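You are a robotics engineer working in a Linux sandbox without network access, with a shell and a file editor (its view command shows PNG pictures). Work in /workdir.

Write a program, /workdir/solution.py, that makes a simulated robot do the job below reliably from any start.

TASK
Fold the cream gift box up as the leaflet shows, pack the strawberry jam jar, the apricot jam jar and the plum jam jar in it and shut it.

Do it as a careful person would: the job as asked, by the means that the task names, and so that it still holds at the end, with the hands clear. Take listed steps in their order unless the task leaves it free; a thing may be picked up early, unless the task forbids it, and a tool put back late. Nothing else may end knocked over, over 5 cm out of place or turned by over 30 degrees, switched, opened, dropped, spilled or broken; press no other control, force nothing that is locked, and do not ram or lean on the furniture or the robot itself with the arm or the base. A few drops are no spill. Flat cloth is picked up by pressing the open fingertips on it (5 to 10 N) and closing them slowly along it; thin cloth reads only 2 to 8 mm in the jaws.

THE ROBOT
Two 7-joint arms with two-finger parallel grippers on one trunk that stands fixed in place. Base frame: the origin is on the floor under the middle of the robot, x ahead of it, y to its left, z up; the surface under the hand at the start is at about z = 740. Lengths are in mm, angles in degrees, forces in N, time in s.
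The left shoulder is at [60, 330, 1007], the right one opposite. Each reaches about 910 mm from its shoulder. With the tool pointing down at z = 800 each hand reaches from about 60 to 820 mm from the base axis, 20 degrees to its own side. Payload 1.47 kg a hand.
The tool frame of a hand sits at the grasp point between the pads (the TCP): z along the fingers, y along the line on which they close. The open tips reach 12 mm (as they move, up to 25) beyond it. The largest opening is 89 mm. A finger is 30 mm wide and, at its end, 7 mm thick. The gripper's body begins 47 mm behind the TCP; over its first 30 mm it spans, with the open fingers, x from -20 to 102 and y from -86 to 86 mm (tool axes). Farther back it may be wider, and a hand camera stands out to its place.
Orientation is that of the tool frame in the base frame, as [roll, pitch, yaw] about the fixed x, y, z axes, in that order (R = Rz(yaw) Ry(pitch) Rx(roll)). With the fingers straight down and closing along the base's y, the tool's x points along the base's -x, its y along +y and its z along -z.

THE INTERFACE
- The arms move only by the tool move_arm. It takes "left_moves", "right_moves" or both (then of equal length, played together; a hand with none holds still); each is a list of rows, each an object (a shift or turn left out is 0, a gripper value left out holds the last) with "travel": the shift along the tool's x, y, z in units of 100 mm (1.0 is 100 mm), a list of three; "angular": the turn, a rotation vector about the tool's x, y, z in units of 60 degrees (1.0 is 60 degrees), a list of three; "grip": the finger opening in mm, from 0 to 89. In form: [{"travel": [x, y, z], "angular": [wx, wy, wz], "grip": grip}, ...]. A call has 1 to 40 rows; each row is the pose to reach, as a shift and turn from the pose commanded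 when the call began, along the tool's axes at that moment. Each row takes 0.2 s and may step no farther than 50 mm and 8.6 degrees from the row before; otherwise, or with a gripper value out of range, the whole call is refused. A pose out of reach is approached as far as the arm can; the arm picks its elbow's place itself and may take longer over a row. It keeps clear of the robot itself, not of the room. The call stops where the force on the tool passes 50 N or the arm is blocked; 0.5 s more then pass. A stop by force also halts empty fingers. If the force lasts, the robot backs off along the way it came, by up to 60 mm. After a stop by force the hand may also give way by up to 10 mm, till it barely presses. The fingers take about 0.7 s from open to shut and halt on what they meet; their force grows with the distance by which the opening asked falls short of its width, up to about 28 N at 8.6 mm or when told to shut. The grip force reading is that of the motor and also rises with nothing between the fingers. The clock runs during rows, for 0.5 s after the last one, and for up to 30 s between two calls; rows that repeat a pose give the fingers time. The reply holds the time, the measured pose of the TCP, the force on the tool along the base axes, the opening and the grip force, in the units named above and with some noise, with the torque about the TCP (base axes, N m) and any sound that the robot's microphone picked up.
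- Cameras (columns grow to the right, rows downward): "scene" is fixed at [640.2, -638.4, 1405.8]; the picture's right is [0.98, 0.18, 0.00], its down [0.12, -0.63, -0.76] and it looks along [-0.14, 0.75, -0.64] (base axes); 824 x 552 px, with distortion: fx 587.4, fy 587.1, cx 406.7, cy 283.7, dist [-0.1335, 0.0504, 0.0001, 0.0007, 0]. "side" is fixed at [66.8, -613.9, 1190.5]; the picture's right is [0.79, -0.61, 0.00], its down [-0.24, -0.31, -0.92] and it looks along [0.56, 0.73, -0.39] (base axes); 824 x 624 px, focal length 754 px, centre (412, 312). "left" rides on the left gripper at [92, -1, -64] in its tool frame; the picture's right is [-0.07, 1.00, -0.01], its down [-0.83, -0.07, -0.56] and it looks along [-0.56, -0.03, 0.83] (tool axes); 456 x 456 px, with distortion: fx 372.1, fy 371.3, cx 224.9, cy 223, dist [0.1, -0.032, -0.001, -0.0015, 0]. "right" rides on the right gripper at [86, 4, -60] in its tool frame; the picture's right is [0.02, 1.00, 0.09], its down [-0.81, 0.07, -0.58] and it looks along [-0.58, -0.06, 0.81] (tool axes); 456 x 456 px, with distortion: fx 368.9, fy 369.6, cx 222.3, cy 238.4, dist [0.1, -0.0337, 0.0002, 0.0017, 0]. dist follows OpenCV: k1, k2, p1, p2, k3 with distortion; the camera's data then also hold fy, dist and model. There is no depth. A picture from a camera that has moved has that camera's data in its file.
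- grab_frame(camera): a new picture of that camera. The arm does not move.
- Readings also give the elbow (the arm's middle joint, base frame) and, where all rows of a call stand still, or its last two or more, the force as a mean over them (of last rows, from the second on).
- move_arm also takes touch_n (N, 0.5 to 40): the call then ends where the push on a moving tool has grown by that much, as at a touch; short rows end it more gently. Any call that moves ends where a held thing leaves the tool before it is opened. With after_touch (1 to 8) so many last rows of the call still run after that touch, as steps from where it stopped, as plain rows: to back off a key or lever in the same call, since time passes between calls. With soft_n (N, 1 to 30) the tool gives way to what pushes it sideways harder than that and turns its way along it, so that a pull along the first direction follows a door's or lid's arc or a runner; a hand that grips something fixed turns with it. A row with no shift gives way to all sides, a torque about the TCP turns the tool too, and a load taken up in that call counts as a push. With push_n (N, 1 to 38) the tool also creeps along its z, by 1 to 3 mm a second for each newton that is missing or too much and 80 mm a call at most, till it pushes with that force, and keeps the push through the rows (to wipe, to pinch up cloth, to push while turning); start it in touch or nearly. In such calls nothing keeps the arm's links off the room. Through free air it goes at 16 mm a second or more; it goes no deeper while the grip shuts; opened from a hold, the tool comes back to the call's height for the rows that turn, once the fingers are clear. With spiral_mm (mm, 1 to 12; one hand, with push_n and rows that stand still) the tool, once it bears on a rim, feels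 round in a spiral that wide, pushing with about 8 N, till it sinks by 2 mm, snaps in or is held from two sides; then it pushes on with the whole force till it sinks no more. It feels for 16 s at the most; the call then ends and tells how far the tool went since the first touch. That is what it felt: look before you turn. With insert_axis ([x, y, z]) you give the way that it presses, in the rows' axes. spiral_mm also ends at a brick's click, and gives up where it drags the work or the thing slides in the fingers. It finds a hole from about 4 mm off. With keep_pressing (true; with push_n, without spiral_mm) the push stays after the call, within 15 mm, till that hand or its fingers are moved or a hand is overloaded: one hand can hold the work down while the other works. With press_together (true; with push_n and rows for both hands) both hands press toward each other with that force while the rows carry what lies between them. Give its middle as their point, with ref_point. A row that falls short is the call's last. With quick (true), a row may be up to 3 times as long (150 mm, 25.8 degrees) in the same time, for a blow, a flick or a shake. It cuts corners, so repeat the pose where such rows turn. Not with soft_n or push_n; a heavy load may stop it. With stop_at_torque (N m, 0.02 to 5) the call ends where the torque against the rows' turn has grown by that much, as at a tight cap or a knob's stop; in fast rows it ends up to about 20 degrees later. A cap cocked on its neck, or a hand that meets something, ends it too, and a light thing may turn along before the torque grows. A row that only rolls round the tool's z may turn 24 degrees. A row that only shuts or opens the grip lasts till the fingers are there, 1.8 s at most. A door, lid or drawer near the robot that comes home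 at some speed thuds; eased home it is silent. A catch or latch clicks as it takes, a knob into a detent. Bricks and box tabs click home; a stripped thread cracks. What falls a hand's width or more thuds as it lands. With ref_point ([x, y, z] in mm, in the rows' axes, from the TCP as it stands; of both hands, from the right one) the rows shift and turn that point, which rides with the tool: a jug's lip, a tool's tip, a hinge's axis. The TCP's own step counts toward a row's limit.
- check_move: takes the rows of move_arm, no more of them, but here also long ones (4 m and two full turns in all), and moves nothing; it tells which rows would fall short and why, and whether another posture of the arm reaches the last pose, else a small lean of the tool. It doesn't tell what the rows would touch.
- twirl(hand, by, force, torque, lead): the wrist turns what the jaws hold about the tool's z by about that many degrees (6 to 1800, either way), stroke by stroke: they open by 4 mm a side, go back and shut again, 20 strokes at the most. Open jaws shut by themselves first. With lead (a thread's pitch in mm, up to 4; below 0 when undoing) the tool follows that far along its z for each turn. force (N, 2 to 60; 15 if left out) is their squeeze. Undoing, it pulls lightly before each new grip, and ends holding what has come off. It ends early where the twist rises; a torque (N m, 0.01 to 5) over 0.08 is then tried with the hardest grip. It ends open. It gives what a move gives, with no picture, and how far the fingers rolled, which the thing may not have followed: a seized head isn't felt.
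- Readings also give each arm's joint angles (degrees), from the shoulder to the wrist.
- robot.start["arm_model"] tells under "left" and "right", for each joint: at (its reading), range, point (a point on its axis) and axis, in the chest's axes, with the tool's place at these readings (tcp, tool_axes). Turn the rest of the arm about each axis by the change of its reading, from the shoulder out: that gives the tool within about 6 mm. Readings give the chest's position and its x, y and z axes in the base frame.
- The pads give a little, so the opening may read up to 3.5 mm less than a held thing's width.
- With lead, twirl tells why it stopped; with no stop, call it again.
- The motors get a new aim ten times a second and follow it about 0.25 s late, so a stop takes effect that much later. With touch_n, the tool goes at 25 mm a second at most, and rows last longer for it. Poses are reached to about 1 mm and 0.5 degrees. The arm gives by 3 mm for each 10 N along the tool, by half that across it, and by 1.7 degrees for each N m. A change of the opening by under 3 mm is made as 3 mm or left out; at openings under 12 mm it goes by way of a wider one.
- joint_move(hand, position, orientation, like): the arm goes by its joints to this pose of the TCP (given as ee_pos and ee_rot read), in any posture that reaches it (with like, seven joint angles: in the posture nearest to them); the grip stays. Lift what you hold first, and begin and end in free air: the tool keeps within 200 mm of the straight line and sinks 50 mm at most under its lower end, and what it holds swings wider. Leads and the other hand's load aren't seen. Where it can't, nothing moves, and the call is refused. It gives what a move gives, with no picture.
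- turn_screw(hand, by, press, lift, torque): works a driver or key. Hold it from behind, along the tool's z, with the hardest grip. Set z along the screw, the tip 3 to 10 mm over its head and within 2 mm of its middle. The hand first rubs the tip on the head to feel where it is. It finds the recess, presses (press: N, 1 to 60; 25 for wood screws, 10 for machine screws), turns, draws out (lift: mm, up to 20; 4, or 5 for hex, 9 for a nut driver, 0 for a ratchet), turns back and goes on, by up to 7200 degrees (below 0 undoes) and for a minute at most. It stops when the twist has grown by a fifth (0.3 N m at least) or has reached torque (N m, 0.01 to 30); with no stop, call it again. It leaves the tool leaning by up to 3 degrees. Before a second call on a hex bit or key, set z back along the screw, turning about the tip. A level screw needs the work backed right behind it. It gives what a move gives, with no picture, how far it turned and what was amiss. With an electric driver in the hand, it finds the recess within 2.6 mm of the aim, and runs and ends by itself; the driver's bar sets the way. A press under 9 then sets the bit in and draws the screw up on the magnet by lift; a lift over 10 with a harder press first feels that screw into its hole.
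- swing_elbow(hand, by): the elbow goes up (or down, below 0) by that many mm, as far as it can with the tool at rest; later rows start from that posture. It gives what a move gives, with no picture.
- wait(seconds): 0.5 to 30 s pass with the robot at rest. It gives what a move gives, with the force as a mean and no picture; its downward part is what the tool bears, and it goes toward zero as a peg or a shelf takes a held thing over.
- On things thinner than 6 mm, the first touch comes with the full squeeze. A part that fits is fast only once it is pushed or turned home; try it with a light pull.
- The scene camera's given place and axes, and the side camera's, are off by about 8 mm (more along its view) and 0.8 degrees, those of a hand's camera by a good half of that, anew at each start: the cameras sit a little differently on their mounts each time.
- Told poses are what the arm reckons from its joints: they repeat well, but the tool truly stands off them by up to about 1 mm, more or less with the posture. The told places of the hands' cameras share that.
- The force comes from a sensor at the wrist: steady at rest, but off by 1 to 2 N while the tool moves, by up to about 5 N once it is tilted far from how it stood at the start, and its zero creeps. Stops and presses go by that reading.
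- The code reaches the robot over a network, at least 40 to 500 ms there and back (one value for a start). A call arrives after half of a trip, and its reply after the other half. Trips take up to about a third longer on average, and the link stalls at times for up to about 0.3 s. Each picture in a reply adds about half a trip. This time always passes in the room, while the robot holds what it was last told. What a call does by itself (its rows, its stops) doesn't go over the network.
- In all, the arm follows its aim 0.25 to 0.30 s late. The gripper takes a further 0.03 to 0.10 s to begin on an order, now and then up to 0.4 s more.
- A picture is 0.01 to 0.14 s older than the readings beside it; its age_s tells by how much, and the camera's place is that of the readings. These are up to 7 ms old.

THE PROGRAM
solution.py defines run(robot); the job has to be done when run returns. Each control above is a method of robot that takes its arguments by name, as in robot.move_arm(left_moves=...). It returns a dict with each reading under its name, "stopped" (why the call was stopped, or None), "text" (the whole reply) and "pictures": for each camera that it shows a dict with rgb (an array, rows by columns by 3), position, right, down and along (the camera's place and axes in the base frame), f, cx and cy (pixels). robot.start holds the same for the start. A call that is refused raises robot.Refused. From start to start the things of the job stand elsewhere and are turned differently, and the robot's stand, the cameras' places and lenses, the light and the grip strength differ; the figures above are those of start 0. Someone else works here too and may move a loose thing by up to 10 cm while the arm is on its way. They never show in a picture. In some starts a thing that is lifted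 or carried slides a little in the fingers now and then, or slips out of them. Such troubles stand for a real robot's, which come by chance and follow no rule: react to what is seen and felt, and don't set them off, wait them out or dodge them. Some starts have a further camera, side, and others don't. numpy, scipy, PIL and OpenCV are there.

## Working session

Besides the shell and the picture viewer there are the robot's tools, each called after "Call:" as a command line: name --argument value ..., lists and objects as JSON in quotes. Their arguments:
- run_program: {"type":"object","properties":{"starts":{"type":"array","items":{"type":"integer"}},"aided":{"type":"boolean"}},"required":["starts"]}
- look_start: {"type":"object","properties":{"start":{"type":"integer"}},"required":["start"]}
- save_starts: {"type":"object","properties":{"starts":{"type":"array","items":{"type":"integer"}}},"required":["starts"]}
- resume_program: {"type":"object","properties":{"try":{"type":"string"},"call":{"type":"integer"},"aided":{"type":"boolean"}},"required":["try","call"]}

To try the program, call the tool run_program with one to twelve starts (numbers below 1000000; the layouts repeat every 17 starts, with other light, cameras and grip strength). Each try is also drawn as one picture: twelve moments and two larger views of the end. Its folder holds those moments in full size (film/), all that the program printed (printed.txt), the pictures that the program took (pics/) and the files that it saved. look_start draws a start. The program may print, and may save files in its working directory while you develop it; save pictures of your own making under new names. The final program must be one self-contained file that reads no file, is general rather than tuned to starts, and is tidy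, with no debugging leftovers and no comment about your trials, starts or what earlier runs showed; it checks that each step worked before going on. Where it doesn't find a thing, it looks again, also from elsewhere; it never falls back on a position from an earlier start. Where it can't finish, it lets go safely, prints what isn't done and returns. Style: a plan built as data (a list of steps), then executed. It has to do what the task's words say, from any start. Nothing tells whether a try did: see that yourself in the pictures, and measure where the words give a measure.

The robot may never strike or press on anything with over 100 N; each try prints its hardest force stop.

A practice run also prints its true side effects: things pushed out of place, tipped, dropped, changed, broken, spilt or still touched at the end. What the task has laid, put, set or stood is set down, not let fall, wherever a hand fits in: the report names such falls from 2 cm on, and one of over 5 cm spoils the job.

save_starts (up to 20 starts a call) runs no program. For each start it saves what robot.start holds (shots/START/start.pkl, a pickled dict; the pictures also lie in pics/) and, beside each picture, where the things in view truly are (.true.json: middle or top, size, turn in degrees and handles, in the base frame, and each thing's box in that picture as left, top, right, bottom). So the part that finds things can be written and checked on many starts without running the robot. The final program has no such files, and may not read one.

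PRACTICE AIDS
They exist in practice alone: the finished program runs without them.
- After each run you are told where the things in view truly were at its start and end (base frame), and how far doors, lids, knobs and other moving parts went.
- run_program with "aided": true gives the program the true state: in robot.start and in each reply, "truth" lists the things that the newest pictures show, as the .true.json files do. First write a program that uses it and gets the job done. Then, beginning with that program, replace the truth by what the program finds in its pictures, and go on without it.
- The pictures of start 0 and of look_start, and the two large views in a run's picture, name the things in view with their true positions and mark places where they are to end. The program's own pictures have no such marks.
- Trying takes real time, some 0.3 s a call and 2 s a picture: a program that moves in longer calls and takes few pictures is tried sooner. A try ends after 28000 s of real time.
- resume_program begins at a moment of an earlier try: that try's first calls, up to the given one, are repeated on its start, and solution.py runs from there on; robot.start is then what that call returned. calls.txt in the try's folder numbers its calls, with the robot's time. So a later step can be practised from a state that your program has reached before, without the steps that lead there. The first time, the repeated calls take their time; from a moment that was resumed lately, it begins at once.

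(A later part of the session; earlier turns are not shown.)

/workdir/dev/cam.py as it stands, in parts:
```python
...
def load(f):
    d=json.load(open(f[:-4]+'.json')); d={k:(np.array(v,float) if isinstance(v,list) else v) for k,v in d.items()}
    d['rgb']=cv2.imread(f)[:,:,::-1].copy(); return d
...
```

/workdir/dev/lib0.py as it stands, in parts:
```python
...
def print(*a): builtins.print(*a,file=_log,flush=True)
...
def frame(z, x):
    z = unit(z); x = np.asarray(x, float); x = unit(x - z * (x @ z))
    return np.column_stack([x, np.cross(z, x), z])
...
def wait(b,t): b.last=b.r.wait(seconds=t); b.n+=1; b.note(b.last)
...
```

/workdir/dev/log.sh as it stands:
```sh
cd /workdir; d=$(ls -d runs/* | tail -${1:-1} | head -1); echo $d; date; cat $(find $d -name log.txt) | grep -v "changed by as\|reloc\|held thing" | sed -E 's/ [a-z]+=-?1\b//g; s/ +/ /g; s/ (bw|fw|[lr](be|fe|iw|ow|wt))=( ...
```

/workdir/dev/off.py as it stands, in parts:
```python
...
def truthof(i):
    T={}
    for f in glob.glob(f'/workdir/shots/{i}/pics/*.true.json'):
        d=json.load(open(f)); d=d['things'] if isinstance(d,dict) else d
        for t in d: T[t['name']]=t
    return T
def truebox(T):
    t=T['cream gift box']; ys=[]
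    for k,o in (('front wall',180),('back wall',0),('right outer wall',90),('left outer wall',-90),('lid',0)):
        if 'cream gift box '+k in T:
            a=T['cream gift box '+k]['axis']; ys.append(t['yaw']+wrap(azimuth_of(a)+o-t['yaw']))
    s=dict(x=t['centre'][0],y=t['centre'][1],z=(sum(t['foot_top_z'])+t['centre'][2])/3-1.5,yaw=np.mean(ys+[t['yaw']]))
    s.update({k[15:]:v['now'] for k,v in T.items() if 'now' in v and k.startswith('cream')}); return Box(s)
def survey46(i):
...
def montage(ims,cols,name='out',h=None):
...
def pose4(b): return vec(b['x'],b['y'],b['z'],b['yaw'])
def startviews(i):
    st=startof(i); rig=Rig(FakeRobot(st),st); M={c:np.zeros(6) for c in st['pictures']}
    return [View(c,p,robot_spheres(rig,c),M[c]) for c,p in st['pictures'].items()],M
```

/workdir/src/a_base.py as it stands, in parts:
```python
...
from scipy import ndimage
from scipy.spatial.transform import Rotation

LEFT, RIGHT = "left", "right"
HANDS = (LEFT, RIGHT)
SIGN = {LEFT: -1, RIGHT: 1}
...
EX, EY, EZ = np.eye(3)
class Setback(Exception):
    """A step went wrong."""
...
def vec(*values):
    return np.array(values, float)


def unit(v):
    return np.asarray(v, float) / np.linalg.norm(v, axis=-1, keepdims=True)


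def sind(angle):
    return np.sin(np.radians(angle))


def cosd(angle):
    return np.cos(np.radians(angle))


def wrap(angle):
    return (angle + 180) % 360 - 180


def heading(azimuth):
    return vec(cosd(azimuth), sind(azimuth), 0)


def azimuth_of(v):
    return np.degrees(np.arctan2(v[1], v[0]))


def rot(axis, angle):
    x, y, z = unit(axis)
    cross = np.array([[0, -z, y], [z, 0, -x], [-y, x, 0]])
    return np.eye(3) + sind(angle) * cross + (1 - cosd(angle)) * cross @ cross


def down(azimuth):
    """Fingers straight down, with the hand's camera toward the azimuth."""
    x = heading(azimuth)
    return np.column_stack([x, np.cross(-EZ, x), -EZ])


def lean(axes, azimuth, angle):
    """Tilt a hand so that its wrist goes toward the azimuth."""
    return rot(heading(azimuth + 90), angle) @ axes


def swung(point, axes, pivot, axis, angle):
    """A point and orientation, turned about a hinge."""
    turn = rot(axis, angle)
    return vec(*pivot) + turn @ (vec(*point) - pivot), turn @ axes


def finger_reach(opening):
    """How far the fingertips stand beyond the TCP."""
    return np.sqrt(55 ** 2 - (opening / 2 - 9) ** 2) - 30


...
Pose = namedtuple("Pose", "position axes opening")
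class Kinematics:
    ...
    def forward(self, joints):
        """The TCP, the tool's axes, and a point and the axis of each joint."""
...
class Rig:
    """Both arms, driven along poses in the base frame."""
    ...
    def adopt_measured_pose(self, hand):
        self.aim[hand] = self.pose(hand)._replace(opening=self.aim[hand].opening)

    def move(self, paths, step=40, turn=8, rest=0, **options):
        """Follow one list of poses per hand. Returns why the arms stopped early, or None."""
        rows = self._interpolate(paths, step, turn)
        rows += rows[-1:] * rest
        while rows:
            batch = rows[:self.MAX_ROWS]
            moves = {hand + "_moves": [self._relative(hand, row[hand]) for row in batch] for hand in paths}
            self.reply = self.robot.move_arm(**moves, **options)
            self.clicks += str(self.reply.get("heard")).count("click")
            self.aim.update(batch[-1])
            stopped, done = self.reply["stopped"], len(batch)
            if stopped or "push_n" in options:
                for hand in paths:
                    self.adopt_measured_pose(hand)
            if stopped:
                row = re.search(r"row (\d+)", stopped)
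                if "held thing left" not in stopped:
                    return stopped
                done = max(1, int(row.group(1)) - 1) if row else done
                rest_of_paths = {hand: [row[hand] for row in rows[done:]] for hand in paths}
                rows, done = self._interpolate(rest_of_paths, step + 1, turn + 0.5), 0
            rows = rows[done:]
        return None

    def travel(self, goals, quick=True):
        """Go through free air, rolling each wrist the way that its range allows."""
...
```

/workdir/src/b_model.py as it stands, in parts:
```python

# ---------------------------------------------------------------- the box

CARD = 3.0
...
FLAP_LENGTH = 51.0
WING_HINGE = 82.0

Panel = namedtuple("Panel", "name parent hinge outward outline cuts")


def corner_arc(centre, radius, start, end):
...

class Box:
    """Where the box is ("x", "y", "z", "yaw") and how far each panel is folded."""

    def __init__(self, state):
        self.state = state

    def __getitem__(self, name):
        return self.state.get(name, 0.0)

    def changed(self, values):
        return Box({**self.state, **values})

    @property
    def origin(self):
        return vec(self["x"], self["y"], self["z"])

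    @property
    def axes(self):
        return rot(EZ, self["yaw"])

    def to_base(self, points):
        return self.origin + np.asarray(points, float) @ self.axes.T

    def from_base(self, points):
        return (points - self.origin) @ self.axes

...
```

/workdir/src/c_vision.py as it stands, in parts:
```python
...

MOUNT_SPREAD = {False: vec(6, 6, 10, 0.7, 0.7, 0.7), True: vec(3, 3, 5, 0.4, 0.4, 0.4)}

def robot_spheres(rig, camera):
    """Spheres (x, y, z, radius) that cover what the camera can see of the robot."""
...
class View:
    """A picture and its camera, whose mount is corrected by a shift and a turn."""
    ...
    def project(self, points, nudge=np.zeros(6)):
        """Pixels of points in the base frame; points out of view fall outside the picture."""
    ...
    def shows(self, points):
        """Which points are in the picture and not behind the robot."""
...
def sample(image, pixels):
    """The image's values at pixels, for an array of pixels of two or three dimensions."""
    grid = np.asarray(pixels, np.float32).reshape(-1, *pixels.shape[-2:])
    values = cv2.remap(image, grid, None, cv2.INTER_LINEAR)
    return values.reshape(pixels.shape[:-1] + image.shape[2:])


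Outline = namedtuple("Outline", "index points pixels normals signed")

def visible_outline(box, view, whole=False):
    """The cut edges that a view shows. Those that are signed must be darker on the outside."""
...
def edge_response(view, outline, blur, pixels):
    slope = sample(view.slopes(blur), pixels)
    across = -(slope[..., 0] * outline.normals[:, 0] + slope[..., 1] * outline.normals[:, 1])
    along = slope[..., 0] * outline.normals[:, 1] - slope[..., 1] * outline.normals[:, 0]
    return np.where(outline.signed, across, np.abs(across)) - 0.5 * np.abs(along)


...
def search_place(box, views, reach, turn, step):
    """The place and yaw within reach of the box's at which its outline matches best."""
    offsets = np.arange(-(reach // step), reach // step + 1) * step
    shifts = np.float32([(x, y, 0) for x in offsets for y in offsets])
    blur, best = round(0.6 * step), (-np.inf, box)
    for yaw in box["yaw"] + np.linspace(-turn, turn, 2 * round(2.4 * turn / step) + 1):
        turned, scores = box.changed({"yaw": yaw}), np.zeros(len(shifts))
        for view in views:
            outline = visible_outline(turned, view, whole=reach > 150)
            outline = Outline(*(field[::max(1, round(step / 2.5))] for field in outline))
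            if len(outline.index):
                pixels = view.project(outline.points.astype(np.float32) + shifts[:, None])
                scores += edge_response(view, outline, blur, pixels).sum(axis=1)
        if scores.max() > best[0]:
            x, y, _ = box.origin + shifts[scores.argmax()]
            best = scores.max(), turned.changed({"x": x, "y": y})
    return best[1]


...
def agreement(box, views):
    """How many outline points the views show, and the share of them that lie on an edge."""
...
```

View /workdir/dev/v/out.png

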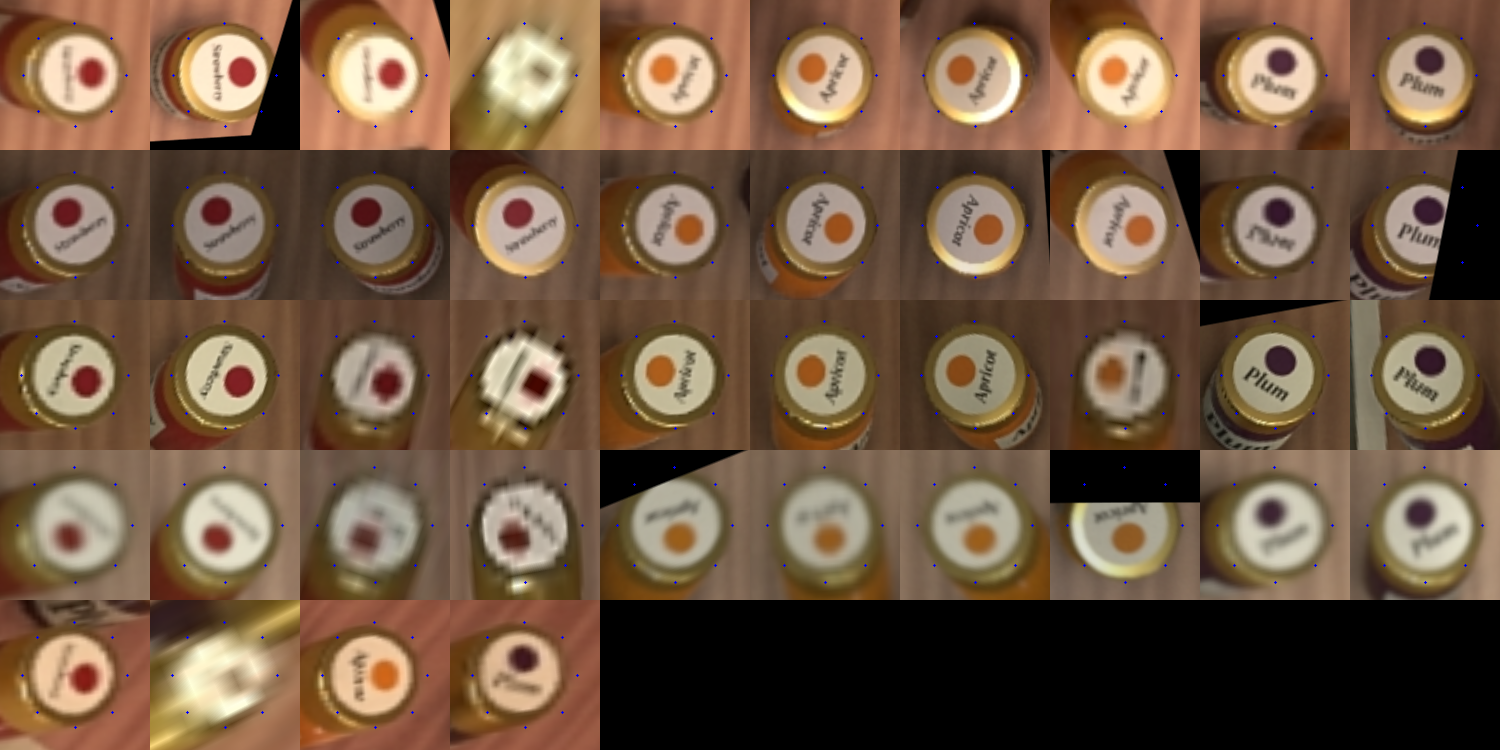

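```bash
cd /workdir && python3 - <<'E'
s=open('src/b_model.py').read()
s=s.replace('''class Box:
    """Where the box is ("x", "y", "z", "yaw") and how far each panel is folded."""

    def __init__(self, state):
        self.state = state

    def __getitem__(self, name):
        return self.state.get(name, 0.0)

    def changed(self, values):
        return Box({**self.state, **values})

    @property
    def origin(self):
        return vec(self["x"], self["y"], self["z"])

''','''class Model:
    """A thing with edges, described by named values."""

    def __init__(self, state):
        self.state = state

    def __getitem__(self, name):
        return self.state.get(name, 0.0)

    def changed(self, values):
        return type(self)({**self.state, **values})

    @property
    def origin(self):
        return vec(self["x"], self["y"], self["z"])


class Jar(Model):
    """An upright jar: the middle of its lid ("x", "y", "z") and its "width". Its edge is the lid label's."""

    def cut_edges(self, eye):
        normals = np.array([heading(azimuth) for azimuth in range(0, 360, 10)])
        return self.origin + LABEL_SHARE * self["width"] * normals, normals, np.tile(EZ, (len(normals), 1))

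    def hides(self, eye, points):
        return np.zeros(len(points), bool)


class Box(Model):
    """Where the box is ("x", "y", "z", "yaw") and how far each panel is folded."""

''')
s=s.replace("WING_HINGE = 82.0\n","WING_HINGE = 82.0\nJAR_WIDTH = 43.0\nJAR_HEIGHT = 40.0\nLABEL_SHARE = 0.39\n").replace("- the box\n","- the box and the jars\n")
open('src/b_model.py','w').write(s)
s=open('src/c_vision.py').read()
i=s.index('Outline = namedtuple')
s=s[:i]+s[i:].replace('fit_box','fit').replace("the box's","the model's").replace('box','model')
s+='''

def aim_camera(model, views, camera):
    """Turn a camera's mount until the outline falls roughly on the model's edges in its pictures."""
    views = [view for view in views if view.camera == camera]
    shifts = np.float32([(u, v) for u in range(-26, 27, 2) for v in range(-26, 27, 2)])
    scores = -0.02 * np.sum(shifts ** 2, axis=1)
    for view in views:
        outline = visible_outline(model, view)
        if len(outline.index):
            scores += edge_response(view, outline, 3, outline.pixels + shifts[:, None]).sum(axis=1)
    u, v = np.degrees(shifts[scores.argmax()] / views[0].picture["f"])
    views[0].mount[3:5] += v, -u


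def level_grid(centre, reach, cell):
    offsets = np.arange(-reach, reach, cell) + cell / 2
    return np.float32(centre + np.stack(np.meshgrid(offsets, offsets, [0], indexing="ij"), -1)[:, :, 0])


def top_view(view, grid, box=None):
    """The picture laid on a level grid of points, and where it shows them."""
    points = grid[2::4, 2::4]
    shown = view.shows(points)
    if box:
        shown &= ~box.hides(view.eye, points.reshape(-1, 3)).reshape(shown.shape)
    return sample(view.rgb, view.project(grid)), cv2.resize(np.float32(shown), grid.shape[:2]) > 0.9


def ring_score(image, radius):
    """From -1 to 1: how evenly the image falls off outward on a circle about each pixel."""
    slopes = np.array(np.gradient(cv2.GaussianBlur(image, (0, 0), 0.7)))
    slopes /= np.linalg.norm(slopes, axis=0) + 0.04
    offsets = np.mgrid[-12:13, -12:13]
    distance = np.linalg.norm(offsets, axis=0) + 1e-6
    ring = np.exp(-(distance - radius) ** 2)
    return -sum(cv2.filter2D(slope, -1, offset * ring / distance / ring.sum()) for slope, offset in zip(slopes, offsets))


def find_jars(views, box, like, reach):
    """Up to three jars like the given one and within reach of it: white lid labels with a coloured dot."""
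    cell = 2
    grid = level_grid(like.origin, reach, cell)
    total, weight = np.zeros(grid.shape[:2]), np.full(grid.shape[:2], 0.15)
    for view in views:
        rgb, shown = top_view(view, grid, box)
        whiteness = np.log(rgb[..., 2] + 15) - 0.5 * np.log(rgb[..., 0] + 15)
        label = ring_score(whiteness, LABEL_SHARE * like["width"] / cell)
        dot = ndimage.maximum_filter(-ring_score(whiteness, 0.145 * like["width"] / cell), 7)
        trust = ndimage.minimum_filter(shown, 11) * (1 if view.camera in HANDS else 0.4)
        total += trust * np.minimum(label, dot + 0.15)
        weight += trust
    scores, jars = total / weight, []
    while len(jars) < 3 and scores.max() > 0.3:
        x, y, _ = centre = grid.reshape(-1, 3)[scores.argmax()]
        DEBUG.append(round(float(scores.max()), 2))
        jars.append(like.changed({"x": float(x), "y": float(y)}))
        scores[np.linalg.norm(grid - centre, axis=2) < 35] = 0
    DEBUG.append(round(float(scores.max()), 2))
    return jars


DEBUG = []


class Table:
    """The bare part of the table's top, found by its colour beside the flat blank, and its front edge."""

    CELL, REACH = 5, 800

    def __init__(self, views, box, jars):
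        self.grid = grid = level_grid(box.origin, self.REACH, self.CELL)
        covered = box.hides(box.origin + 1e5 * EZ, grid.reshape(-1, 3), margin=8).reshape(grid.shape[:2])
        beside = ndimage.binary_dilation(covered, iterations=6) & ~covered
        wood = self._like_colour(views, beside) & ~covered
        for jar in jars:
            covered |= np.linalg.norm((grid - jar.origin)[..., :2], axis=2) < 45
        wood = ndimage.binary_opening(wood, iterations=2)
        parts, _ = ndimage.label(ndimage.binary_closing(wood | covered, iterations=1))
        bare = ndimage.binary_fill_holes(parts == parts[len(grid) // 2, len(grid) // 2])
        self.normal, self.edge = self._front_edge(grid[bare & wood])
        free = (bare | (self.depth(grid) < 25)) & (grid[..., 0] > ROBOT_FRONT)
        self.room = self.CELL * ndimage.distance_transform_edt(ndimage.binary_closing(free, iterations=6))

    def _like_colour(self, views, reference):
        votes = np.zeros(reference.shape)
        for camera in {view.camera for view in views}:
            tops = [top_view(view, self.grid) for view in views if view.camera == camera]
            tints = [np.log(cv2.GaussianBlur(rgb, (0, 0), 0.7) + 5) @ TINT for rgb, _ in tops]
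            samples = np.vstack([tint[shown & reference] for tint, (_, shown) in zip(tints, tops)])
            if len(samples) > 100:
                for tint, (_, shown) in zip(tints, tops):
                    alike = np.linalg.norm(tint - np.median(samples, axis=0), axis=2) < 0.17
                    votes += shown * (alike - 0.45)
        return votes > 0

    @staticmethod
    def _front_edge(cells):
        def straightness(normal):
            depths = cells @ normal
            return np.sum(depths < np.percentile(depths, 1) + 10)

        normal = max((heading(azimuth) for azimuth in range(-70, 71)), key=straightness)
        return normal, np.percentile(cells @ normal, 1) - 12

    def depth(self, points):
        """How far points lie behind the front edge."""
        return points @ self.normal - self.edge

    def clearance(self, points):
        """How far points lie from anything that stands on or by the table."""
        cells = np.round((points - self.grid[0, 0])[..., :2] / self.CELL).astype(int).clip(0, len(self.grid) - 1)
        return self.room[cells[..., 0], cells[..., 1]]
'''
s=s.replace("MOUNT_SPREAD =","ROBOT_FRONT = 170\nTINT = np.float32([[1, 1, 0.12], [-1, 0, 0], [0, -1, 0]])\nMOUNT_SPREAD =")
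open('src/c_vision.py','w').write(s)
E
cd dev; sed -i 's/fit_box/fit/g' t*.py; cat > t8.py <<'E'
from off import *
ims=[]
for i,full in [(i,1) for i in (1,3,8,10,12,15)]+[(i,0) for i in range(17,34)]+[(0,0)]:
    V,M=survey46(i) if full else startviews(i); TT=truthof(i); T=truebox(TT); t=time.time()
    b=search_place(Box(dict(x=500,y=-80,z=740,yaw=0)),V[:4],360,180,12); b=search_place(b,V,16,5,4)
    for c in M: aim_camera(b,V,c)
    b=fit(b,V,dict(x=20,y=20,z=10,yaw=5),list(M),(14,10,8,5,3,2,2,2)); t1=time.time()
    DEBUG.clear(); J=find_jars(V,b,Jar(dict(x=b['x'],y=b['y'],z=b['z']+40,width=43)),680)
    J=[fit(j,V,dict(x=5,y=5,z=3,width=3),(),(4,3,2,2)) for j in J]; t2=time.time()
    tj=[vec(*t['centre'][:2],t['foot_top_z'][1],t['size'][0]) for n,t in TT.items() if 'jar' in n and 'goal' not in n]
    E=np.array([min((vec(*j.origin,j['width'])-q for q in tj),key=np.linalg.norm) for j in J])
    tb=Table(V,b,J)
    print(i,wrap(pose4(b)-pose4(T)),'%.2f'%agreement(b,V)[1],DEBUG,np.abs(E).max(0),'%.1f %.1f %.1f'%(t1-t,t2-t1,time.time()-t2),round(azimuth_of(tb.normal)),round(tb.edge))
    im=np.nan_to_num(np.nanmedian([np.where(s[...,None],r,np.nan) for r,s in (top_view(v,tb.grid) for v in V)],0)).astype(np.uint8)[:,:,::-1].copy()
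    im[(tb.room>0)&(tb.room<8)]=(0,255,0); im[np.abs(tb.depth(tb.grid))<3]=(255,255,0); im=im[::-1,::-1][30:250].copy(); cv2.putText(im,str(i),(5,20),0,.6,(0,255,255),2); ims.append(im)
montage(ims,6)
E
python3 -W ignore t8.py
```

```text
1 [ 0.95 -0.7   1.22  0.15] 0.96 [0.61, 0.56, 0.56, 0.34] [2.58 1.18 1.9  3.45] 5.8 1.9 0.3 -5 309
3 [ 0.   -0.28 -1.54 -0.12] 1.00 [0.78, 0.73, 0.69, 0.41] [0.35 0.49 1.03 1.42] 5.7 1.8 0.3 -6 261
8 [-0.68 -0.2   0.35  0.28] 0.99 [0.77, 0.76, 0.74, 0.37] [0.85 1.07 0.31 1.89] 5.8 1.8 0.3 3 325
10 [-1.39  0.08 -1.16  0.09] 0.98 [0.69, 0.6, 0.59, 0.42] [1.21 1.48 1.57 1.38] 5.7 1.7 0.3 -38 456
12 [-0.07 -0.27  2.61 -0.18] 0.98 [0.63, 0.62, 0.61, 0.35] [0.9  0.74 2.57 1.91] 5.6 1.7 0.3 3 323
15 [-1.68 -0.58  2.07  0.19] 0.94 [0.7, 0.7, 0.69, 0.37] [1.61 1.13 1.91 1.83] 5.3 1.8 0.3 -38 469
17 [-0.45  1.47  0.27 -0.1 ] 0.99 [0.74, 0.73, 0.72, 0.39] [0.75 1.4  0.19 2.05] 4.8 0.6 0.2 -5 353
18 [-1.58 -1.04  5.2   0.27] 0.94 [0.64, 0.59, 0.58, 0.31] [4.47 3.29 6.76 1.62] 4.7 0.6 0.2 -7 308
19 [ 2.03  5.51 -0.51 -0.18] 0.98 [0.71, 0.68, 0.62, 0.32] [2.84 5.31 0.99 3.61] 4.8 0.5 0.2 -7 427
20 [-2.55 -0.53  3.56  0.09] 0.99 [0.68, 0.63, 0.62, 0.31] [3.89 0.56 3.84 1.56] 4.7 0.5 0.2 -6 258
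21 [-2.13  0.31 -0.24  0.05] 1.00 [0.67, 0.62, 0.57, 0.38] [1.84 1.97 1.1  2.06] 4.7 0.6 0.2 -2 266
22 [-3.22 -1.73  3.54  0.14] 1.00 [0.7, 0.67, 0.67, 0.34] [3.6  3.09 4.86 1.63] 4.7 0.5 0.2 -1 262
23 [-1.04 -1.03  2.59 -0.04] 1.00 [0.43, 0.4, 0.37, 0.37] [5.79 2.9  2.6  1.84] 4.8 0.6 0.2 -1 333
24 [-0.34 -1.5  -0.41  0.05] 0.99 [0.68, 0.6, 0.48, 0.28] [1.46 3.32 0.45 2.38] 4.9 0.5 0.2 5 361
25 [ 0.18  0.98 -4.4   0.53] 0.96 [0.69, 0.65, 0.64, 0.27] [2.85 1.29 5.15 2.35] 4.5 0.5 0.2 -6 254
26 [ 0.31  1.7  -0.13  0.14] 0.94 [0.67, 0.64, 0.58, 0.34] [2.27 3.14 1.3  2.65] 4.6 0.5 0.2 -5 286
27 [-0.52 -4.36  1.88  0.1 ] 1.00 [0.58, 0.42, 0.41, 0.35] [0.91 6.7  1.84 1.51] 4.8 0.6 0.2 -39 451
28 [1.03 4.58 1.16 0.01] 0.98 [0.73, 0.73, 0.7, 0.4] [1.15 4.83 1.34 1.2 ] 4.7 0.5 0.2 -4 350
29 [-2.21 -0.33  2.01  0.14] 0.98 [0.63, 0.46, 0.46, 0.37] [3.46 4.9  3.29 1.9 ] 4.8 0.5 0.2 3 321
30 [-2.7  -4.92 -1.26 -0.18] 0.99 [0.62, 0.48, 0.38, 0.37] [ 85.99 517.41   1.68   1.35] 4.4 0.5 0.2 -1 236
31 [ 0.66 -0.76  1.05 -0.15] 1.00 [0.56, 0.52, 0.44, 0.34] [1.52 1.87 1.35 1.33] 4.6 0.5 0.2 2 426
32 [-5.09  5.38  1.35  0.24] 1.00 [0.66, 0.64, 0.62, 0.25] [6.33 5.58 1.63 2.05] 4.6 0.5 0.2 -38 466
33 [-0.62  2.05  5.25 -0.43] 1.00 [0.68, 0.64, 0.63, 0.37] [1.22 0.82 5.41 1.31] 4.8 0.5 0.2 1 375
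0 [-0.31 -0.66 -1.61  0.27] 0.99 [0.73, 0.73, 0.69, 0.23] [1.72 0.59 1.99 2.05] 4.7 0.5 0.2 -4 354
```

View /workdir/dev/v/out.png

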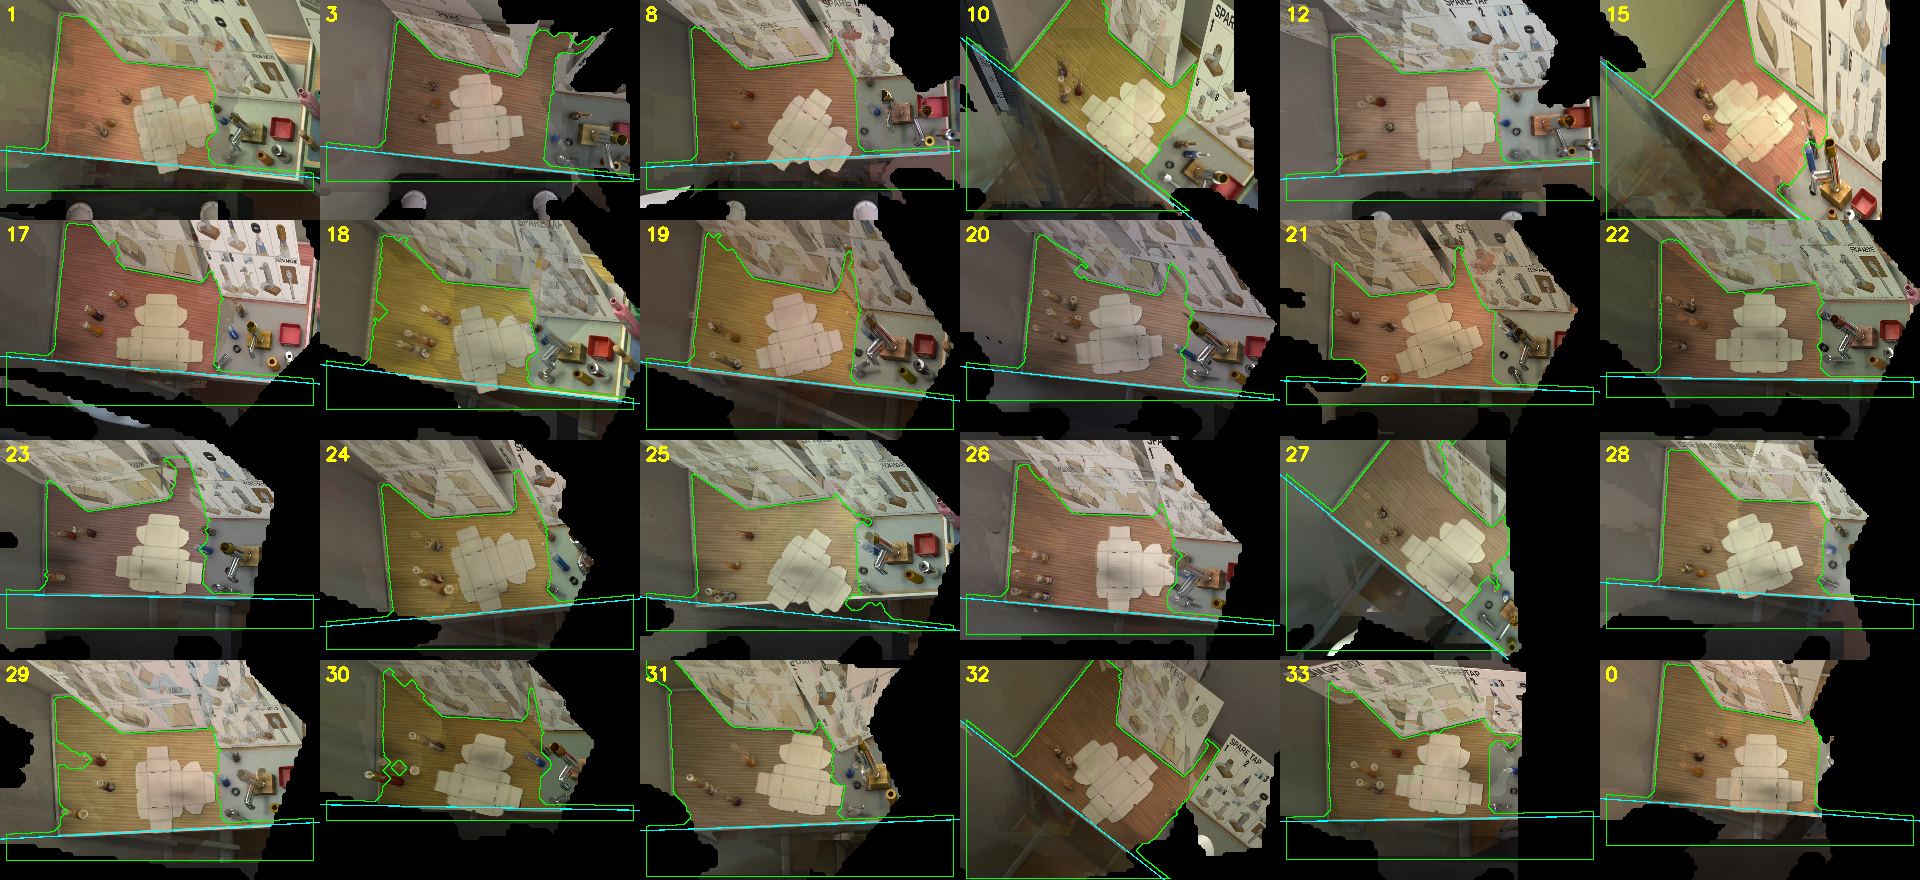

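```bash
cd /workdir && for r in 024 032 036 041 042 045; do echo "== $r"; sed -n '/^def run/,$p' runs/${r}_start0/solution.py | tail -n +3; done; for r in 024 032; do echo == $r; grep -v "changed by as\|reloc\|held thing" runs/${r}_start0/log.txt | sed -E 's/ [a-z]+=-?1\b//g; s/ +/ /g' | grep -E "kinked|free|let go|rel|raise|pinch" | head -12 | cut -c1-200; done; echo;  grep -v "changed by as\|reloc\|held thing" runs/036_start0/log.txt | sed -E 's/ [a-z]+=-?1\b//g; s/ +/ /g; s/\|r [^F]*F[^]]*\]//' | head -36 | cut -c1-200
```

```text
== 024
    R.fly((200,0,200),down(90),0)
    L.fly((150,0,200),down(0),70)
    L.hold(50,0,60,n=20)
    for y in (1,-1):
        reloc(b,B); R.kink((140,78*y),0,arc(50,45),down(0))
        R.rel((0,0,20))
        reloc(b,B); raise_by_ear(R,y,85 if y<0 else 65)
        R.rel((50,0,20))
    unhold(L,50); L.hold(194,0,85,n=28,hi=50)
    R.rel((20,0,130)); reloc(b,B)
    pull_lid(R)
    R.fly((0,-60,235),FR,0); reloc(b,B)
    push_front(R)
    R.fly((150,-60,100),FR,0)
    unhold(L,70); reloc(b,B); L.hold(64,0,60,n=20,hi=70)
    reloc(b,B); fold_ear(R,-1); fold_ear(R,1)
    R.rel((40,0,40)); reloc(b,B)
    R.kink((212,0),0,sidepath,down(180))
    reloc(b,B); roll(R)
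== 032
    R.rel((20,0,130)); reloc(b,B)
    pull_lid(R)
    R.fly((0,-60,235),FR,0); reloc(b,B)
    push_front(R)
    R.fly((150,-120,100),FR,0)
    for i in range(2): wait(b,10); st(b,B,'wait')
== 036
    reloc(b,B); pinch_side(L)
    unhold(R,90); R.rel((130,-20,0)); side(R); seat(R)
    R.rel((100,-40,20)); L.rel((0,0,2),30,hold=3); L.rel((0,0,70)); L.rel((100,-20,0)); st(b,B,'end'); b.pic('scene'); b.pic('side')
== 041
    b.pic('scene'); reloc(b,B)
    for n,xy in (('strawberry',(0,25)),('apricot',(33,-17)),('plum',(-33,-17))):
        b.pic('scene'); pack(L,n+' jam jar',xy)
    b.pic('scene'); reloc(b,B); st(b,B,'packed all')
    wings([R,L])
    b.pic('scene'); reloc(b,B); st(b,B,'wings done')
    backstop(L); b.pic('scene'); reloc(b,B); R.rel((0,0,100)); kink_flap(R,b.T['lid']['now'])
    close_lid(R); R.rel((150,0,50)); b.pic('scene'); st(b,B,'end')
== 042
    b.pic('scene'); reloc(b,B); st(b,B,'wings done')
    R.rel((0,0,100)); kink_flap(R,b.T['lid']['now']); reloc(b,B); backstop(L); b.pic('scene'); b.pic('side')
    close_lid(R); R.rel((150,0,50)); b.pic('scene');  b.pic('side'); wait(b,10); st(b,B,'end')
== 045
    b.pic('scene'); reloc(b,B); st(b,B,'kinked')
    R.fly((0,0,235),down(0),50)
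    backstop(L,45); b.pic('scene')
    close_lid(R,-35,0); R.rel((150,0,50)); b.pic('scene');  b.pic('side'); wait(b,10); st(b,B,'end')
== 024
[11] 23.4 kinked |l [-49.8 0.9 3.1] F[-3.2 -2.73 19.6 ] |r [140.9 79.2 38.7] F[ 8.48 -1.97 7.7 ] rbe=46 @450,-71,742/-92/0
[12] 25.0 free |l [-49.8 0.9 3.1] F[-3.19 -2.83 20. ] |r [168.1 78.2 35. ] F[ 0.12 -0.4 0.1 ] rbe=19 @450,-71,742/-92/0
[15] 32.3 pinch |l [-49.6 0.4 3.1] F[-3. -2.58 19.63] |r [103.7 77.9 21.6] F[1.17 1.03 1.05] rbe=55 @450,-71,742/-92/0
[16] 35.9 raise |l [-49.1 0.6 3.1] F[-2.14 -1.87 19. ] |r [104.1 48.5 29.4] F[1.68 0.75 2.6 ] bw=64 rbe=55 @450,-71,742/-92/0
[17] 39.8 let go |l [-48.9 0.8 3. ] F[-2.54 -1.88 18.8 ] |r [129.2 66. 72.6] F[0.3 0.11 0.1 ] bw=27 rbe=32 @450,-72,742/-92/0
[23] 50.7 kinked |l [-50.2 0.3 3. ] F[-3.33 -1.93 20.1 ] |r [138.9 -78. 37.9] F[3.26 1.03 2.8 ] bw=26 rfe=50 @450,-71,742/-92/0
[24] 52.1 free |l [-50.2 0.3 2.9] F[-4.32 -2.27 20.8 ] |r [168.9 -78.2 34.8] F[ 0.21 -0.19 -0.2 ] bw=26 rfe=23 @450,-71,742/-92/0
[27] 59.3 pinch |l [-49.1 0.2 3. ] F[-2.81 -1.78 18.95] |r [103.8 -77.5 21.4] F[-1.15 -0.58 1.39] bw=26 rfe=55 @450,-71,742/-92/0
[28] 63.9 raise |l [-47.9 0.8 2.9] F[-0.89 -0.33 19.6 ] |r [105.4 -38.7 24.2] F[ 4.44 -1.03 0.5 ] bw=26 fw=85 rbe=32 rfe=55 @450,-73,742/-92/0
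[29] 67.8 let go |l [-48. 0.2 2.9] F[-1.63 -1.86 19.7 ] |r [128.7 -53.2 73.2] F[0.3 0.01 0.1 ] bw=26 fw=42 rfe=31 @450,-73,742/-92/0
[42] 99.1 rel |l [-194.3 1.4 2.5] F[-2.52 -5.06 29.33] |r [ 0.2 87.7 234.4] F[ 0.38 -0.35 0.36] bw=68 fw=42 l=4 @447,-72,742/-93/0
[49] 117.0 rel |l [-194.2 1.8 2.4] F[-1.86 -3.49 27.46] |r [ -64.5 -111.1 74.2] F[ 0.35 -0.37 0.32] bw=68 fw=74 l=4 rfe=10 @453,-73,742/-91/0
== 032
[14] 115.0 rel |l [-194.5 1.3 2.7] F[-2.46 -5.12 29.23] |r [ 0.1 88.9 234.8] F[ 0.36 -0.37 0.27] bw=100 fw=39 lbe=-44 @447,-72,742/-93/0
[27] 148.3 rel |l [-194.5 1.8 2.6] F[-2.07 -4.08 28.39] |r [-30.1 -95.3 75. ] F[ 0.43 -0.36 0.3 ] bw=100 fw=97 lbe=-44 lfe=-43 rfe=-43 @450,-72,742/-92/0

[3] 263.6 pinched |l [-90.4 -7.8 23.6] F[-4.67 -3.48 9.3 ]  bw=86 fw=88 lfe=90 liw=95 low=90 lwt=86 rbe=-44 rfe=-43 @451,-72,742/-92/0
[7] 270.9 behind |l [-89.8 -7.7 23.1] F[-0.61 -2.43 7.2 ]  bw=88 fw=88 lfe=90 liw=95 low=90 lwt=86 rfe=-43 @452,-74,742/-92/0
[8] 275.6 ear top |l [-90.6 -7.7 22.9] F[-0.94 -1.54 5.8 ]  bw=88 fw=88 lfe=90 liw=95 low=90 lwt=86 rbe=-44 rfe=162 @452,-74,742/-92/0
[9] 278.4 ear rel |l [-90.1 -7.7 22.9] F[-0.23 -1.91 5.7 ]  bw=88 fw=88 lfe=90 liw=95 low=90 lwt=86 rfe=84 @452,-74,742/-92/0
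[11] 281.5 behind |l [-90.2 -7.7 22.8] F[ 0.16 -1.59 5.9 ]  bw=88 fw=88 lfe=90 liw=95 low=90 lwt=86 rbe=-44 @452,-74,742/-92/0
[12] 286.2 ear top |l [-90.7 -7.5 22.7] F[-1.13 -1.75 6.1 ]  bw=88 lfe=90 liw=95 low=90 lwt=86 rbe=156 rfe=84 rlw=-2 @453,-74,742/-92/0
[13] 288.8 ear rel |l [-90.5 -7.8 22.6] F[-0.92 -2.04 5.9 ]  bw=88 fw=88 lfe=90 liw=95 low=90 lwt=86 rbe=81 rlw=-2 @452,-74,742/-92/0
[18] 297.7 pre |l [-92.3 -7.7 22.5] F[-3.27 -0.83 1.5 ]  bw=88 fw=88 lfe=90 liw=95 low=90 lwt=86 @452,-72,742/-92/0
[19] 299.0 pre |l [-93.1 -7.6 22.5] F[-4.47 -0.77 2. ]  bw=88 fw=88 lfe=90 liw=95 low=90 lwt=86 @452,-71,742/-92/0
[20] 302.1 kinked |l [-93.1 -7.6 22.5] F[-3.11 0.18 0.3 ]  bw=88 fw=88 lfe=90 liw=95 low=90 lwt=86 rbe=81 riw=16 row=6 rwt=30 @452,-71,742/-92/0
[21] 303.7 free |l [-90.2 -8.1 22.5] F[ 0.1 -0.1 0.3]  bw=88 fw=88 lfe=90 liw=94 low=90 lwt=86 riw=2 rwt=10 @452,-74,742/-92/0
[24] 310.6 lifted |l [-90.3 -8.2 22.4] F[-0.88 -0.43 0.5 ]  fw=88 lfe=90 liw=94 low=90 lwt=86 rfe=89 riw=8 rlw=-2 row=88 rwt=20 @452,-74,742/-92/0
[25] 312.4 back |l [-90.2 -8. 22.4] F[-0.2 -0.01 0.2 ]  bw=88 fw=88 lfe=90 liw=94 low=90 lwt=86 riw=4 rlw=-2 rwt=12 @452,-74,742/-92/0
[27] 320.3 up |l [-90.6 -8. 22.4] F[-0.71 0.17 0.3 ]  fw=88 lfe=90 liw=94 low=90 lwt=86 rfe=90 riw=8 rlw=-2 row=90 rwt=19 @452,-73,742/-92/0
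[28] 322.7 over |l [-90.1 -8. 22.4] F[0.3 0.11 0.1 ]  lfe=90 liw=94 low=90 lwt=86 rbe=90 rfe=90 riw=15 rlw=-2 row=90 rwt=66 @452,-74,742/-92/0
[29] 327.3 in |l [-89.6 -8.1 22.5] F[ 2.5 -0. 0.1]  fw=88 lfe=90 liw=94 low=90 lwt=86 rbe=90 rfe=90 riw=53 row=90 rwt=99 @452,-74,742/-92/0
[30] 332.5 squeeze |l [-90.4 -8. 22.4] F[ 0.87 -0.36 0.31]  lfe=90 liw=94 low=90 lwt=86 rbe=90 rfe=90 riw=110 rlw=-2 row=90 rwt=70 @452,-74,742/-92/0
9.1 16.5
[31] 334.7 done |l [-90.2 -8. 22.4] F[ 0.1 -0.1 0. ]  lfe=90 liw=94 low=90 lwt=86 rbe=90 rfe=90 riw=101 rlw=-2 row=90 rwt=78 @452,-74,742/-92/0
[33] 339.4 seat |l [-90.6 -7.8 22.4] F[-0.35 1.19 0. ]  lfe=90 liw=94 low=90 lwt=86 rbe=90 rfe=90 riw=92 rlw=-2 row=90 rwt=89 @453,-73,742/-92/0
 !! heard click, click
[34] 340.6 seated |l [-90.1 -8.3 22.5] F[ 0.21 -0.19 0.4 ]  lfe=90 liw=94 low=90 lwt=86 rbe=90 rfe=90 riw=91 rlw=-2 row=90 rwt=89 @452,-74,742/-92/0
[38] 346.4 end |l [-190.9 -28.5 93.8] F[ 0.21 -0.29 0. ]  lfe=90 liw=94 low=90 lwt=86 rbe=90 rfe=90 riw=91 rlw=-2 row=90 rwt=89 @452,-74,742/-92/0
```

```bash
cd /workdir && python3 - <<'E'
s=open('src/c_vision.py').read()
i=s.index('    @staticmethod\n    def _front_edge'); j=s.index('    def depth(')
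s=s[:i]+'''    @staticmethod
    def _front_edge(cells):
        """The line that faces the robot and at which the cells begin most abruptly."""
        lines = []
        for azimuth in range(-70, 71):
            before = np.cumsum(np.histogram(cells @ heading(azimuth), 1000, (0, 1000))[0])
            rise = before[40:] - 3 * before[20:-20] + 2 * before[:-40]
            lines.append((rise.max(), azimuth, rise.argmax() + 20))
        _, azimuth, distance = max(lines)
        return heading(azimuth), distance - TABLE_RIM

'''+s[j:]
s=s.replace("ROBOT_FRONT = 170\n","ROBOT_FRONT = 170\nTABLE_RIM = 12\n")
s=s.replace('''        DEBUG.append(round(float(scores.max()), 2))
''','').replace('''    DEBUG.append(round(float(scores.max()), 2))
''','').replace('DEBUG = []\n\n\n','').replace("scores.max() > 0.3","scores.max() > 0.45")
s=s.replace('''def fit(model''','''def search_fold(box, views, panel, angles):
    """The box with one panel at that of the angles at which its outline matches best."""
    def score(angle):
        folded = box.changed({panel: angle})
        outlines = [(view, visible_outline(folded, view)) for view in views]
        return sum(np.sum(edge_response(view, outline, 1, outline.pixels) - 0.1)
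                   for view, outline in outlines if len(outline.index)) - min(3, abs(angle - box[panel]) / 8)

    return box.changed({panel: max(angles, key=score)})


def fit(model''')
open('src/c_vision.py','w').write(s)
E
cat > src/d_job.py <<'E'


# ---------------------------------------------------------------- what is known, and the hands at the box

Tip = namedtuple("Tip", "point axes opening spot", defaults=(0, (0, 0, 0)))
Tip.__doc__ = "A hand in the box frame. The spot, in tool axes from the middle of the fingertips, is at the point."

MIRROR_X, MIRROR_Y = np.diag([-1.0, 1, 1]), np.diag([1.0, -1, 1])
FROM_FRONT, FROM_SIDE, FROM_BACK, FROM_MIDDLE = down(-90), down(0), down(90), down(180)


class Job:
    """The robot and all that it has found out."""

    def __init__(self, robot):
        self.robot, self.rig = robot, Rig(robot, robot.start)
        self.mounts = {camera: np.zeros(6) for camera in robot.start["pictures"]}
        self.box = self.table = self.work_place = None
        self.jars, self.packed, self.presses = [], [], {}

    def view(self, camera, picture):
        return View(camera, picture, robot_spheres(self.rig, camera), self.mounts[camera])

    def look(self, cameras=None):
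        self.rig.settle()
        return [self.view(camera, self.robot.grab_frame(camera=camera)["pictures"][camera])
                for camera in cameras or self.mounts]

    def locate(self, views, expected=None, unsure=()):
        """Find the box anew. The expected folds have just been made; the unsure ones are searched widely."""
        expected = expected or {}
        spreads = {"x": 4, "y": 4, "yaw": 1.5}
        spreads.update({panel.name: 6 if panel.name in expected else 2 for panel in PANELS[1:]
                        if panel.name in expected or panel.name in self.box.state})

        def refined(box):
            box = fit(box, views, spreads, windows=(8, 5))
            for panel in unsure:
                ends = self.box[panel], expected[panel]
                box = search_fold(box.changed({panel: expected[panel]}), views, panel,
                                  np.arange(min(ends) - 10, max(ends) + 25, 2))
            return fit(box, views, spreads, windows=(5, 3, 2, 2))

        guess = self.box.changed(expected)
        box = refined(guess)
        if agreement(box, views)[1] < 0.55:
            moved = search_place(search_place(guess, views, 120, 30, 8), views, 9, 4, 3)
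            box = max(box, refined(moved), key=lambda option: agreement(option, views)[1])
        self.box = box

    def find_jar_again(self, jar, views):
        """The jar where it stands now, or None."""
        others = [other.origin for other in self.jars + self.packed if other is not jar]
        found = [seen for seen in find_jars(views, self.box, jar, 160)
                 if all(np.linalg.norm(seen.origin - other) > 20 for other in others)]
        if not found:
            return None
        nearest = min(found, key=lambda seen: np.linalg.norm(seen.origin - jar.origin))
        return fit(nearest, views, {"x": 5, "y": 5, "z": 1, "width": 1}, windows=(8, 5, 3, 2))


class Hands:
    """One hand, or both as mirror images, driven in the box frame."""

    def __init__(self, job, *names):
        self.job, self.rig, self.names, self.name = job, job.rig, names, names[0]

    @property
    def box(self):
        return self.job.box

    def pose(self, name, tip):
        point, axes, opening, spot = Tip(*tip)
        if name == LEFT:
            point, axes, spot = MIRROR_X @ point, MIRROR_X @ axes @ MIRROR_Y, MIRROR_Y @ spot
        axes = self.box.axes @ axes
        return Pose(self.box.to_base(point) - axes @ (spot + finger_reach(opening) * EZ), axes, opening)

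    def tip(self, spot=(0, 0, 0)):
        """Where the spot of the fingertips is measured to be."""
        position, axes, opening = self.rig.pose(self.name)
        sign = SIGN[self.name]
        return self.box.from_base(position + axes @ (vec(*spot) * (1, sign, 1) + finger_reach(opening) * EZ)) * (sign, 1, 1)

    def force(self):
        return self.rig.force(self.name) @ self.box.axes * (SIGN[self.name], 1, 1)

    def _move(self, paths, options):
        for name in self.names:
            self.job.presses.pop(name, None)
        stopped = self.rig.move(paths, **options)
        if stopped and "touch_n" not in options:
            raise Setback(stopped)
        return bool(stopped)

    def go(self, tips, **options):
        """Follow the tips. With touch_n, returns whether something was touched."""
        return self._move({name: [self.pose(name, tip) for tip in tips] for name in self.names}, options)

    def fly(self, *tip):
        self.rig.travel({name: self.pose(name, tip) for name in self.names})

    def shift(self, by, opening=None, **options):
        paths = {}
        for name in self.names:
            aim = self.rig.aim[name]
            paths[name] = [Pose(aim.position + self.box.axes @ (vec(*by) * (SIGN[name], 1, 1)), aim.axes,
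                                aim.opening if opening is None else opening)]
        return self._move(paths, options)

    def touch(self, point, axes, opening=0, force=2):
        """Come down on a surface near the point's height, and return its true height."""
        self.go([(point + 4.5 * EZ, axes, opening)], rest=1)
        if not self.go([(point - 6 * EZ, axes, opening)], step=1.3, touch_n=force):
            raise Setback("the fingers found nothing to touch")
        return self.tip()[2]

    def press(self, force):
        """Press down and keep on; the hand is drawn in by as much as the arm bends out."""
        aim = self.rig.aim[self.name]
        inward = 0.15 * force * unit((self.rig.arms[self.name].shoulder - aim.position) * (1, 1, 0))
        self._move({self.name: [aim._replace(position=aim.position + inward)]},
                   dict(step=0.04 * force, rest=4, push_n=force, keep_pressing=True))
        self.job.presses[self.name] = force

    def stop_pressing(self, rise):
        if self.name in self.job.presses:
            self.shift((0, 0, rise), step=20, rest=1)
            self.rig.adopt_measured_pose(self.name)
E
cat > src/e_prepare.py <<'E'


# ---------------------------------------------------------------- steps: getting ready

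HAND_LENGTH = 272
EASY_REACH = 660
BLANK_MIDDLE = vec(0, 50, 0)

# Each round of looking: x, y to the hand's own side, and the camera's azimuth for the right hand.
SURVEYS = [[(450, 190, 140), (470, 190, 90), (500, 200, 0)],
           [(560, 300, -70), (620, 260, 0), (600, 220, 70), (560, 220, 140)]]
# Circles (X, Y, radius) that the blank and the low parts of the hands need.
ROOM = np.array([(side * x, y, radius) for side in (1, -1) for x, y, radius in (
    (0, 50, 170), (50, 250, 40), (90, 185, 60), (170, 0, 140), (265, 0, 65), (235, 110, 65), (235, -110, 65))])
# Points that must lie on the table.
FOOTING = np.array([(165, -90, 0), (238, -12, 0), (-238, -12, 0), (93, -65, 0), (-93, -65, 0)])
# The farthest places of the wrists.
WRISTS = {LEFT: np.array([(-50, 0, 275), (-295, 118, 216), (-200, 203, 212), (-218, 54, 380), (35, -70, 290)]),
          RIGHT: np.array([(0, 198, 348), (239, 214, 215), (295, 118, 216), (-35, 70, 380)])}


def survey(hands):
    """Find the blank, the jars and the free table, and roughly how the cameras sit."""
    job = hands.job
    views = job.look()
    for stops in SURVEYS:
        for x, y, azimuth in stops:
            job.rig.travel({hand: Pose(vec(x, -SIGN[hand] * y, 1060), down(SIGN[hand] * azimuth), 89) for hand in HANDS})
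            views += job.look(HANDS)
        views += job.look([camera for camera in job.mounts if camera not in HANDS])
        guess = Box({"x": 520, "y": -60, "z": 740, "yaw": 0})
        box = search_place(search_place(guess, views[:8], 372, 180, 12), views, 24, 6, 4)
        for camera, mount in job.mounts.items():
            mount[:] = 0
            aim_camera(box, views, camera)
        job.box = box = fit(box, views, {"x": 20, "y": 20, "z": 10, "yaw": 5}, job.mounts, (14, 10, 8, 5, 3, 2, 2, 2))
        like = Jar({"x": box["x"], "y": box["y"], "z": box["z"] + JAR_HEIGHT, "width": JAR_WIDTH})
        job.jars = [fit(jar, views, {"x": 5, "y": 5, "z": 3, "width": 3}, windows=(4, 3, 2, 2))
                    for jar in find_jars(views, box, like, 680)]
        blank_found = agreement(box, views)[1] > 0.7
        if blank_found and len(job.jars) == 3:
            size = {name: np.median([jar[name] for jar in job.jars]) for name in ("z", "width")}
            job.jars = [jar.changed(size) for jar in job.jars]
            job.table = Table(views, box, job.jars)
            job.work_place = choose_work_place(job)
            return
    raise Setback(f"only {len(job.jars)} jars were found" if blank_found else "the blank was not found")


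def excess(values):
    return np.sum(np.maximum(values, 0) ** 2, axis=-1)


def choose_work_place(job):
    """Where the blank has the table under it, room around it and both hands in reach."""
    origins = level_grid(vec(520, -60, job.box["z"]), 300, 5).reshape(-1, 1, 3)
    options = []
    for yaw in range(-150, -29, 2):
        def placed(points):
            return origins + points @ rot(EZ, yaw).T

        cost = (excess(ROOM[:, 2] - job.table.clearance(placed(ROOM)))
                + 10 * excess(12 - job.table.depth(placed(FOOTING)))
                + sum(excess(np.linalg.norm(placed(WRISTS[hand]) - job.rig.arms[hand].shoulder, axis=2) - EASY_REACH)
                      for hand in HANDS) / 4
                + (yaw + 90) ** 2 + 0.01 * np.sum((origins[:, 0, :2] - (450, -60)) ** 2, axis=1))
        options.append((cost.min(), yaw, *origins[cost.argmin(), 0, :2].tolist()))
    _, yaw, x, y = min(options)
    return job.box.changed({"x": x, "y": y, "yaw": yaw})


def slide_path(start, goal):
    """The blank's places on its way: first its middle goes straight, then it turns about it."""
    def blank_at(middle, yaw):
        x, y, _ = middle - rot(EZ, yaw) @ BLANK_MIDDLE
        return start.changed({"x": x, "y": y, "yaw": yaw})

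    here, there = start.to_base(BLANK_MIDDLE), goal.to_base(BLANK_MIDDLE)
    return ([blank_at(middle, start["yaw"]) for middle in np.linspace(here, there, 6)]
            + [blank_at(there, start["yaw"] + turn) for turn in np.linspace(0, wrap(goal["yaw"] - start["yaw"]), 16)[1:]])


def room_to_spare(job, points):
    """How far points lie from the blank on its way and from the room needed for folding it."""
    swept = np.vstack([blank.to_base(CUT_POINT[::6]) for blank in slide_path(job.box, job.work_place)])
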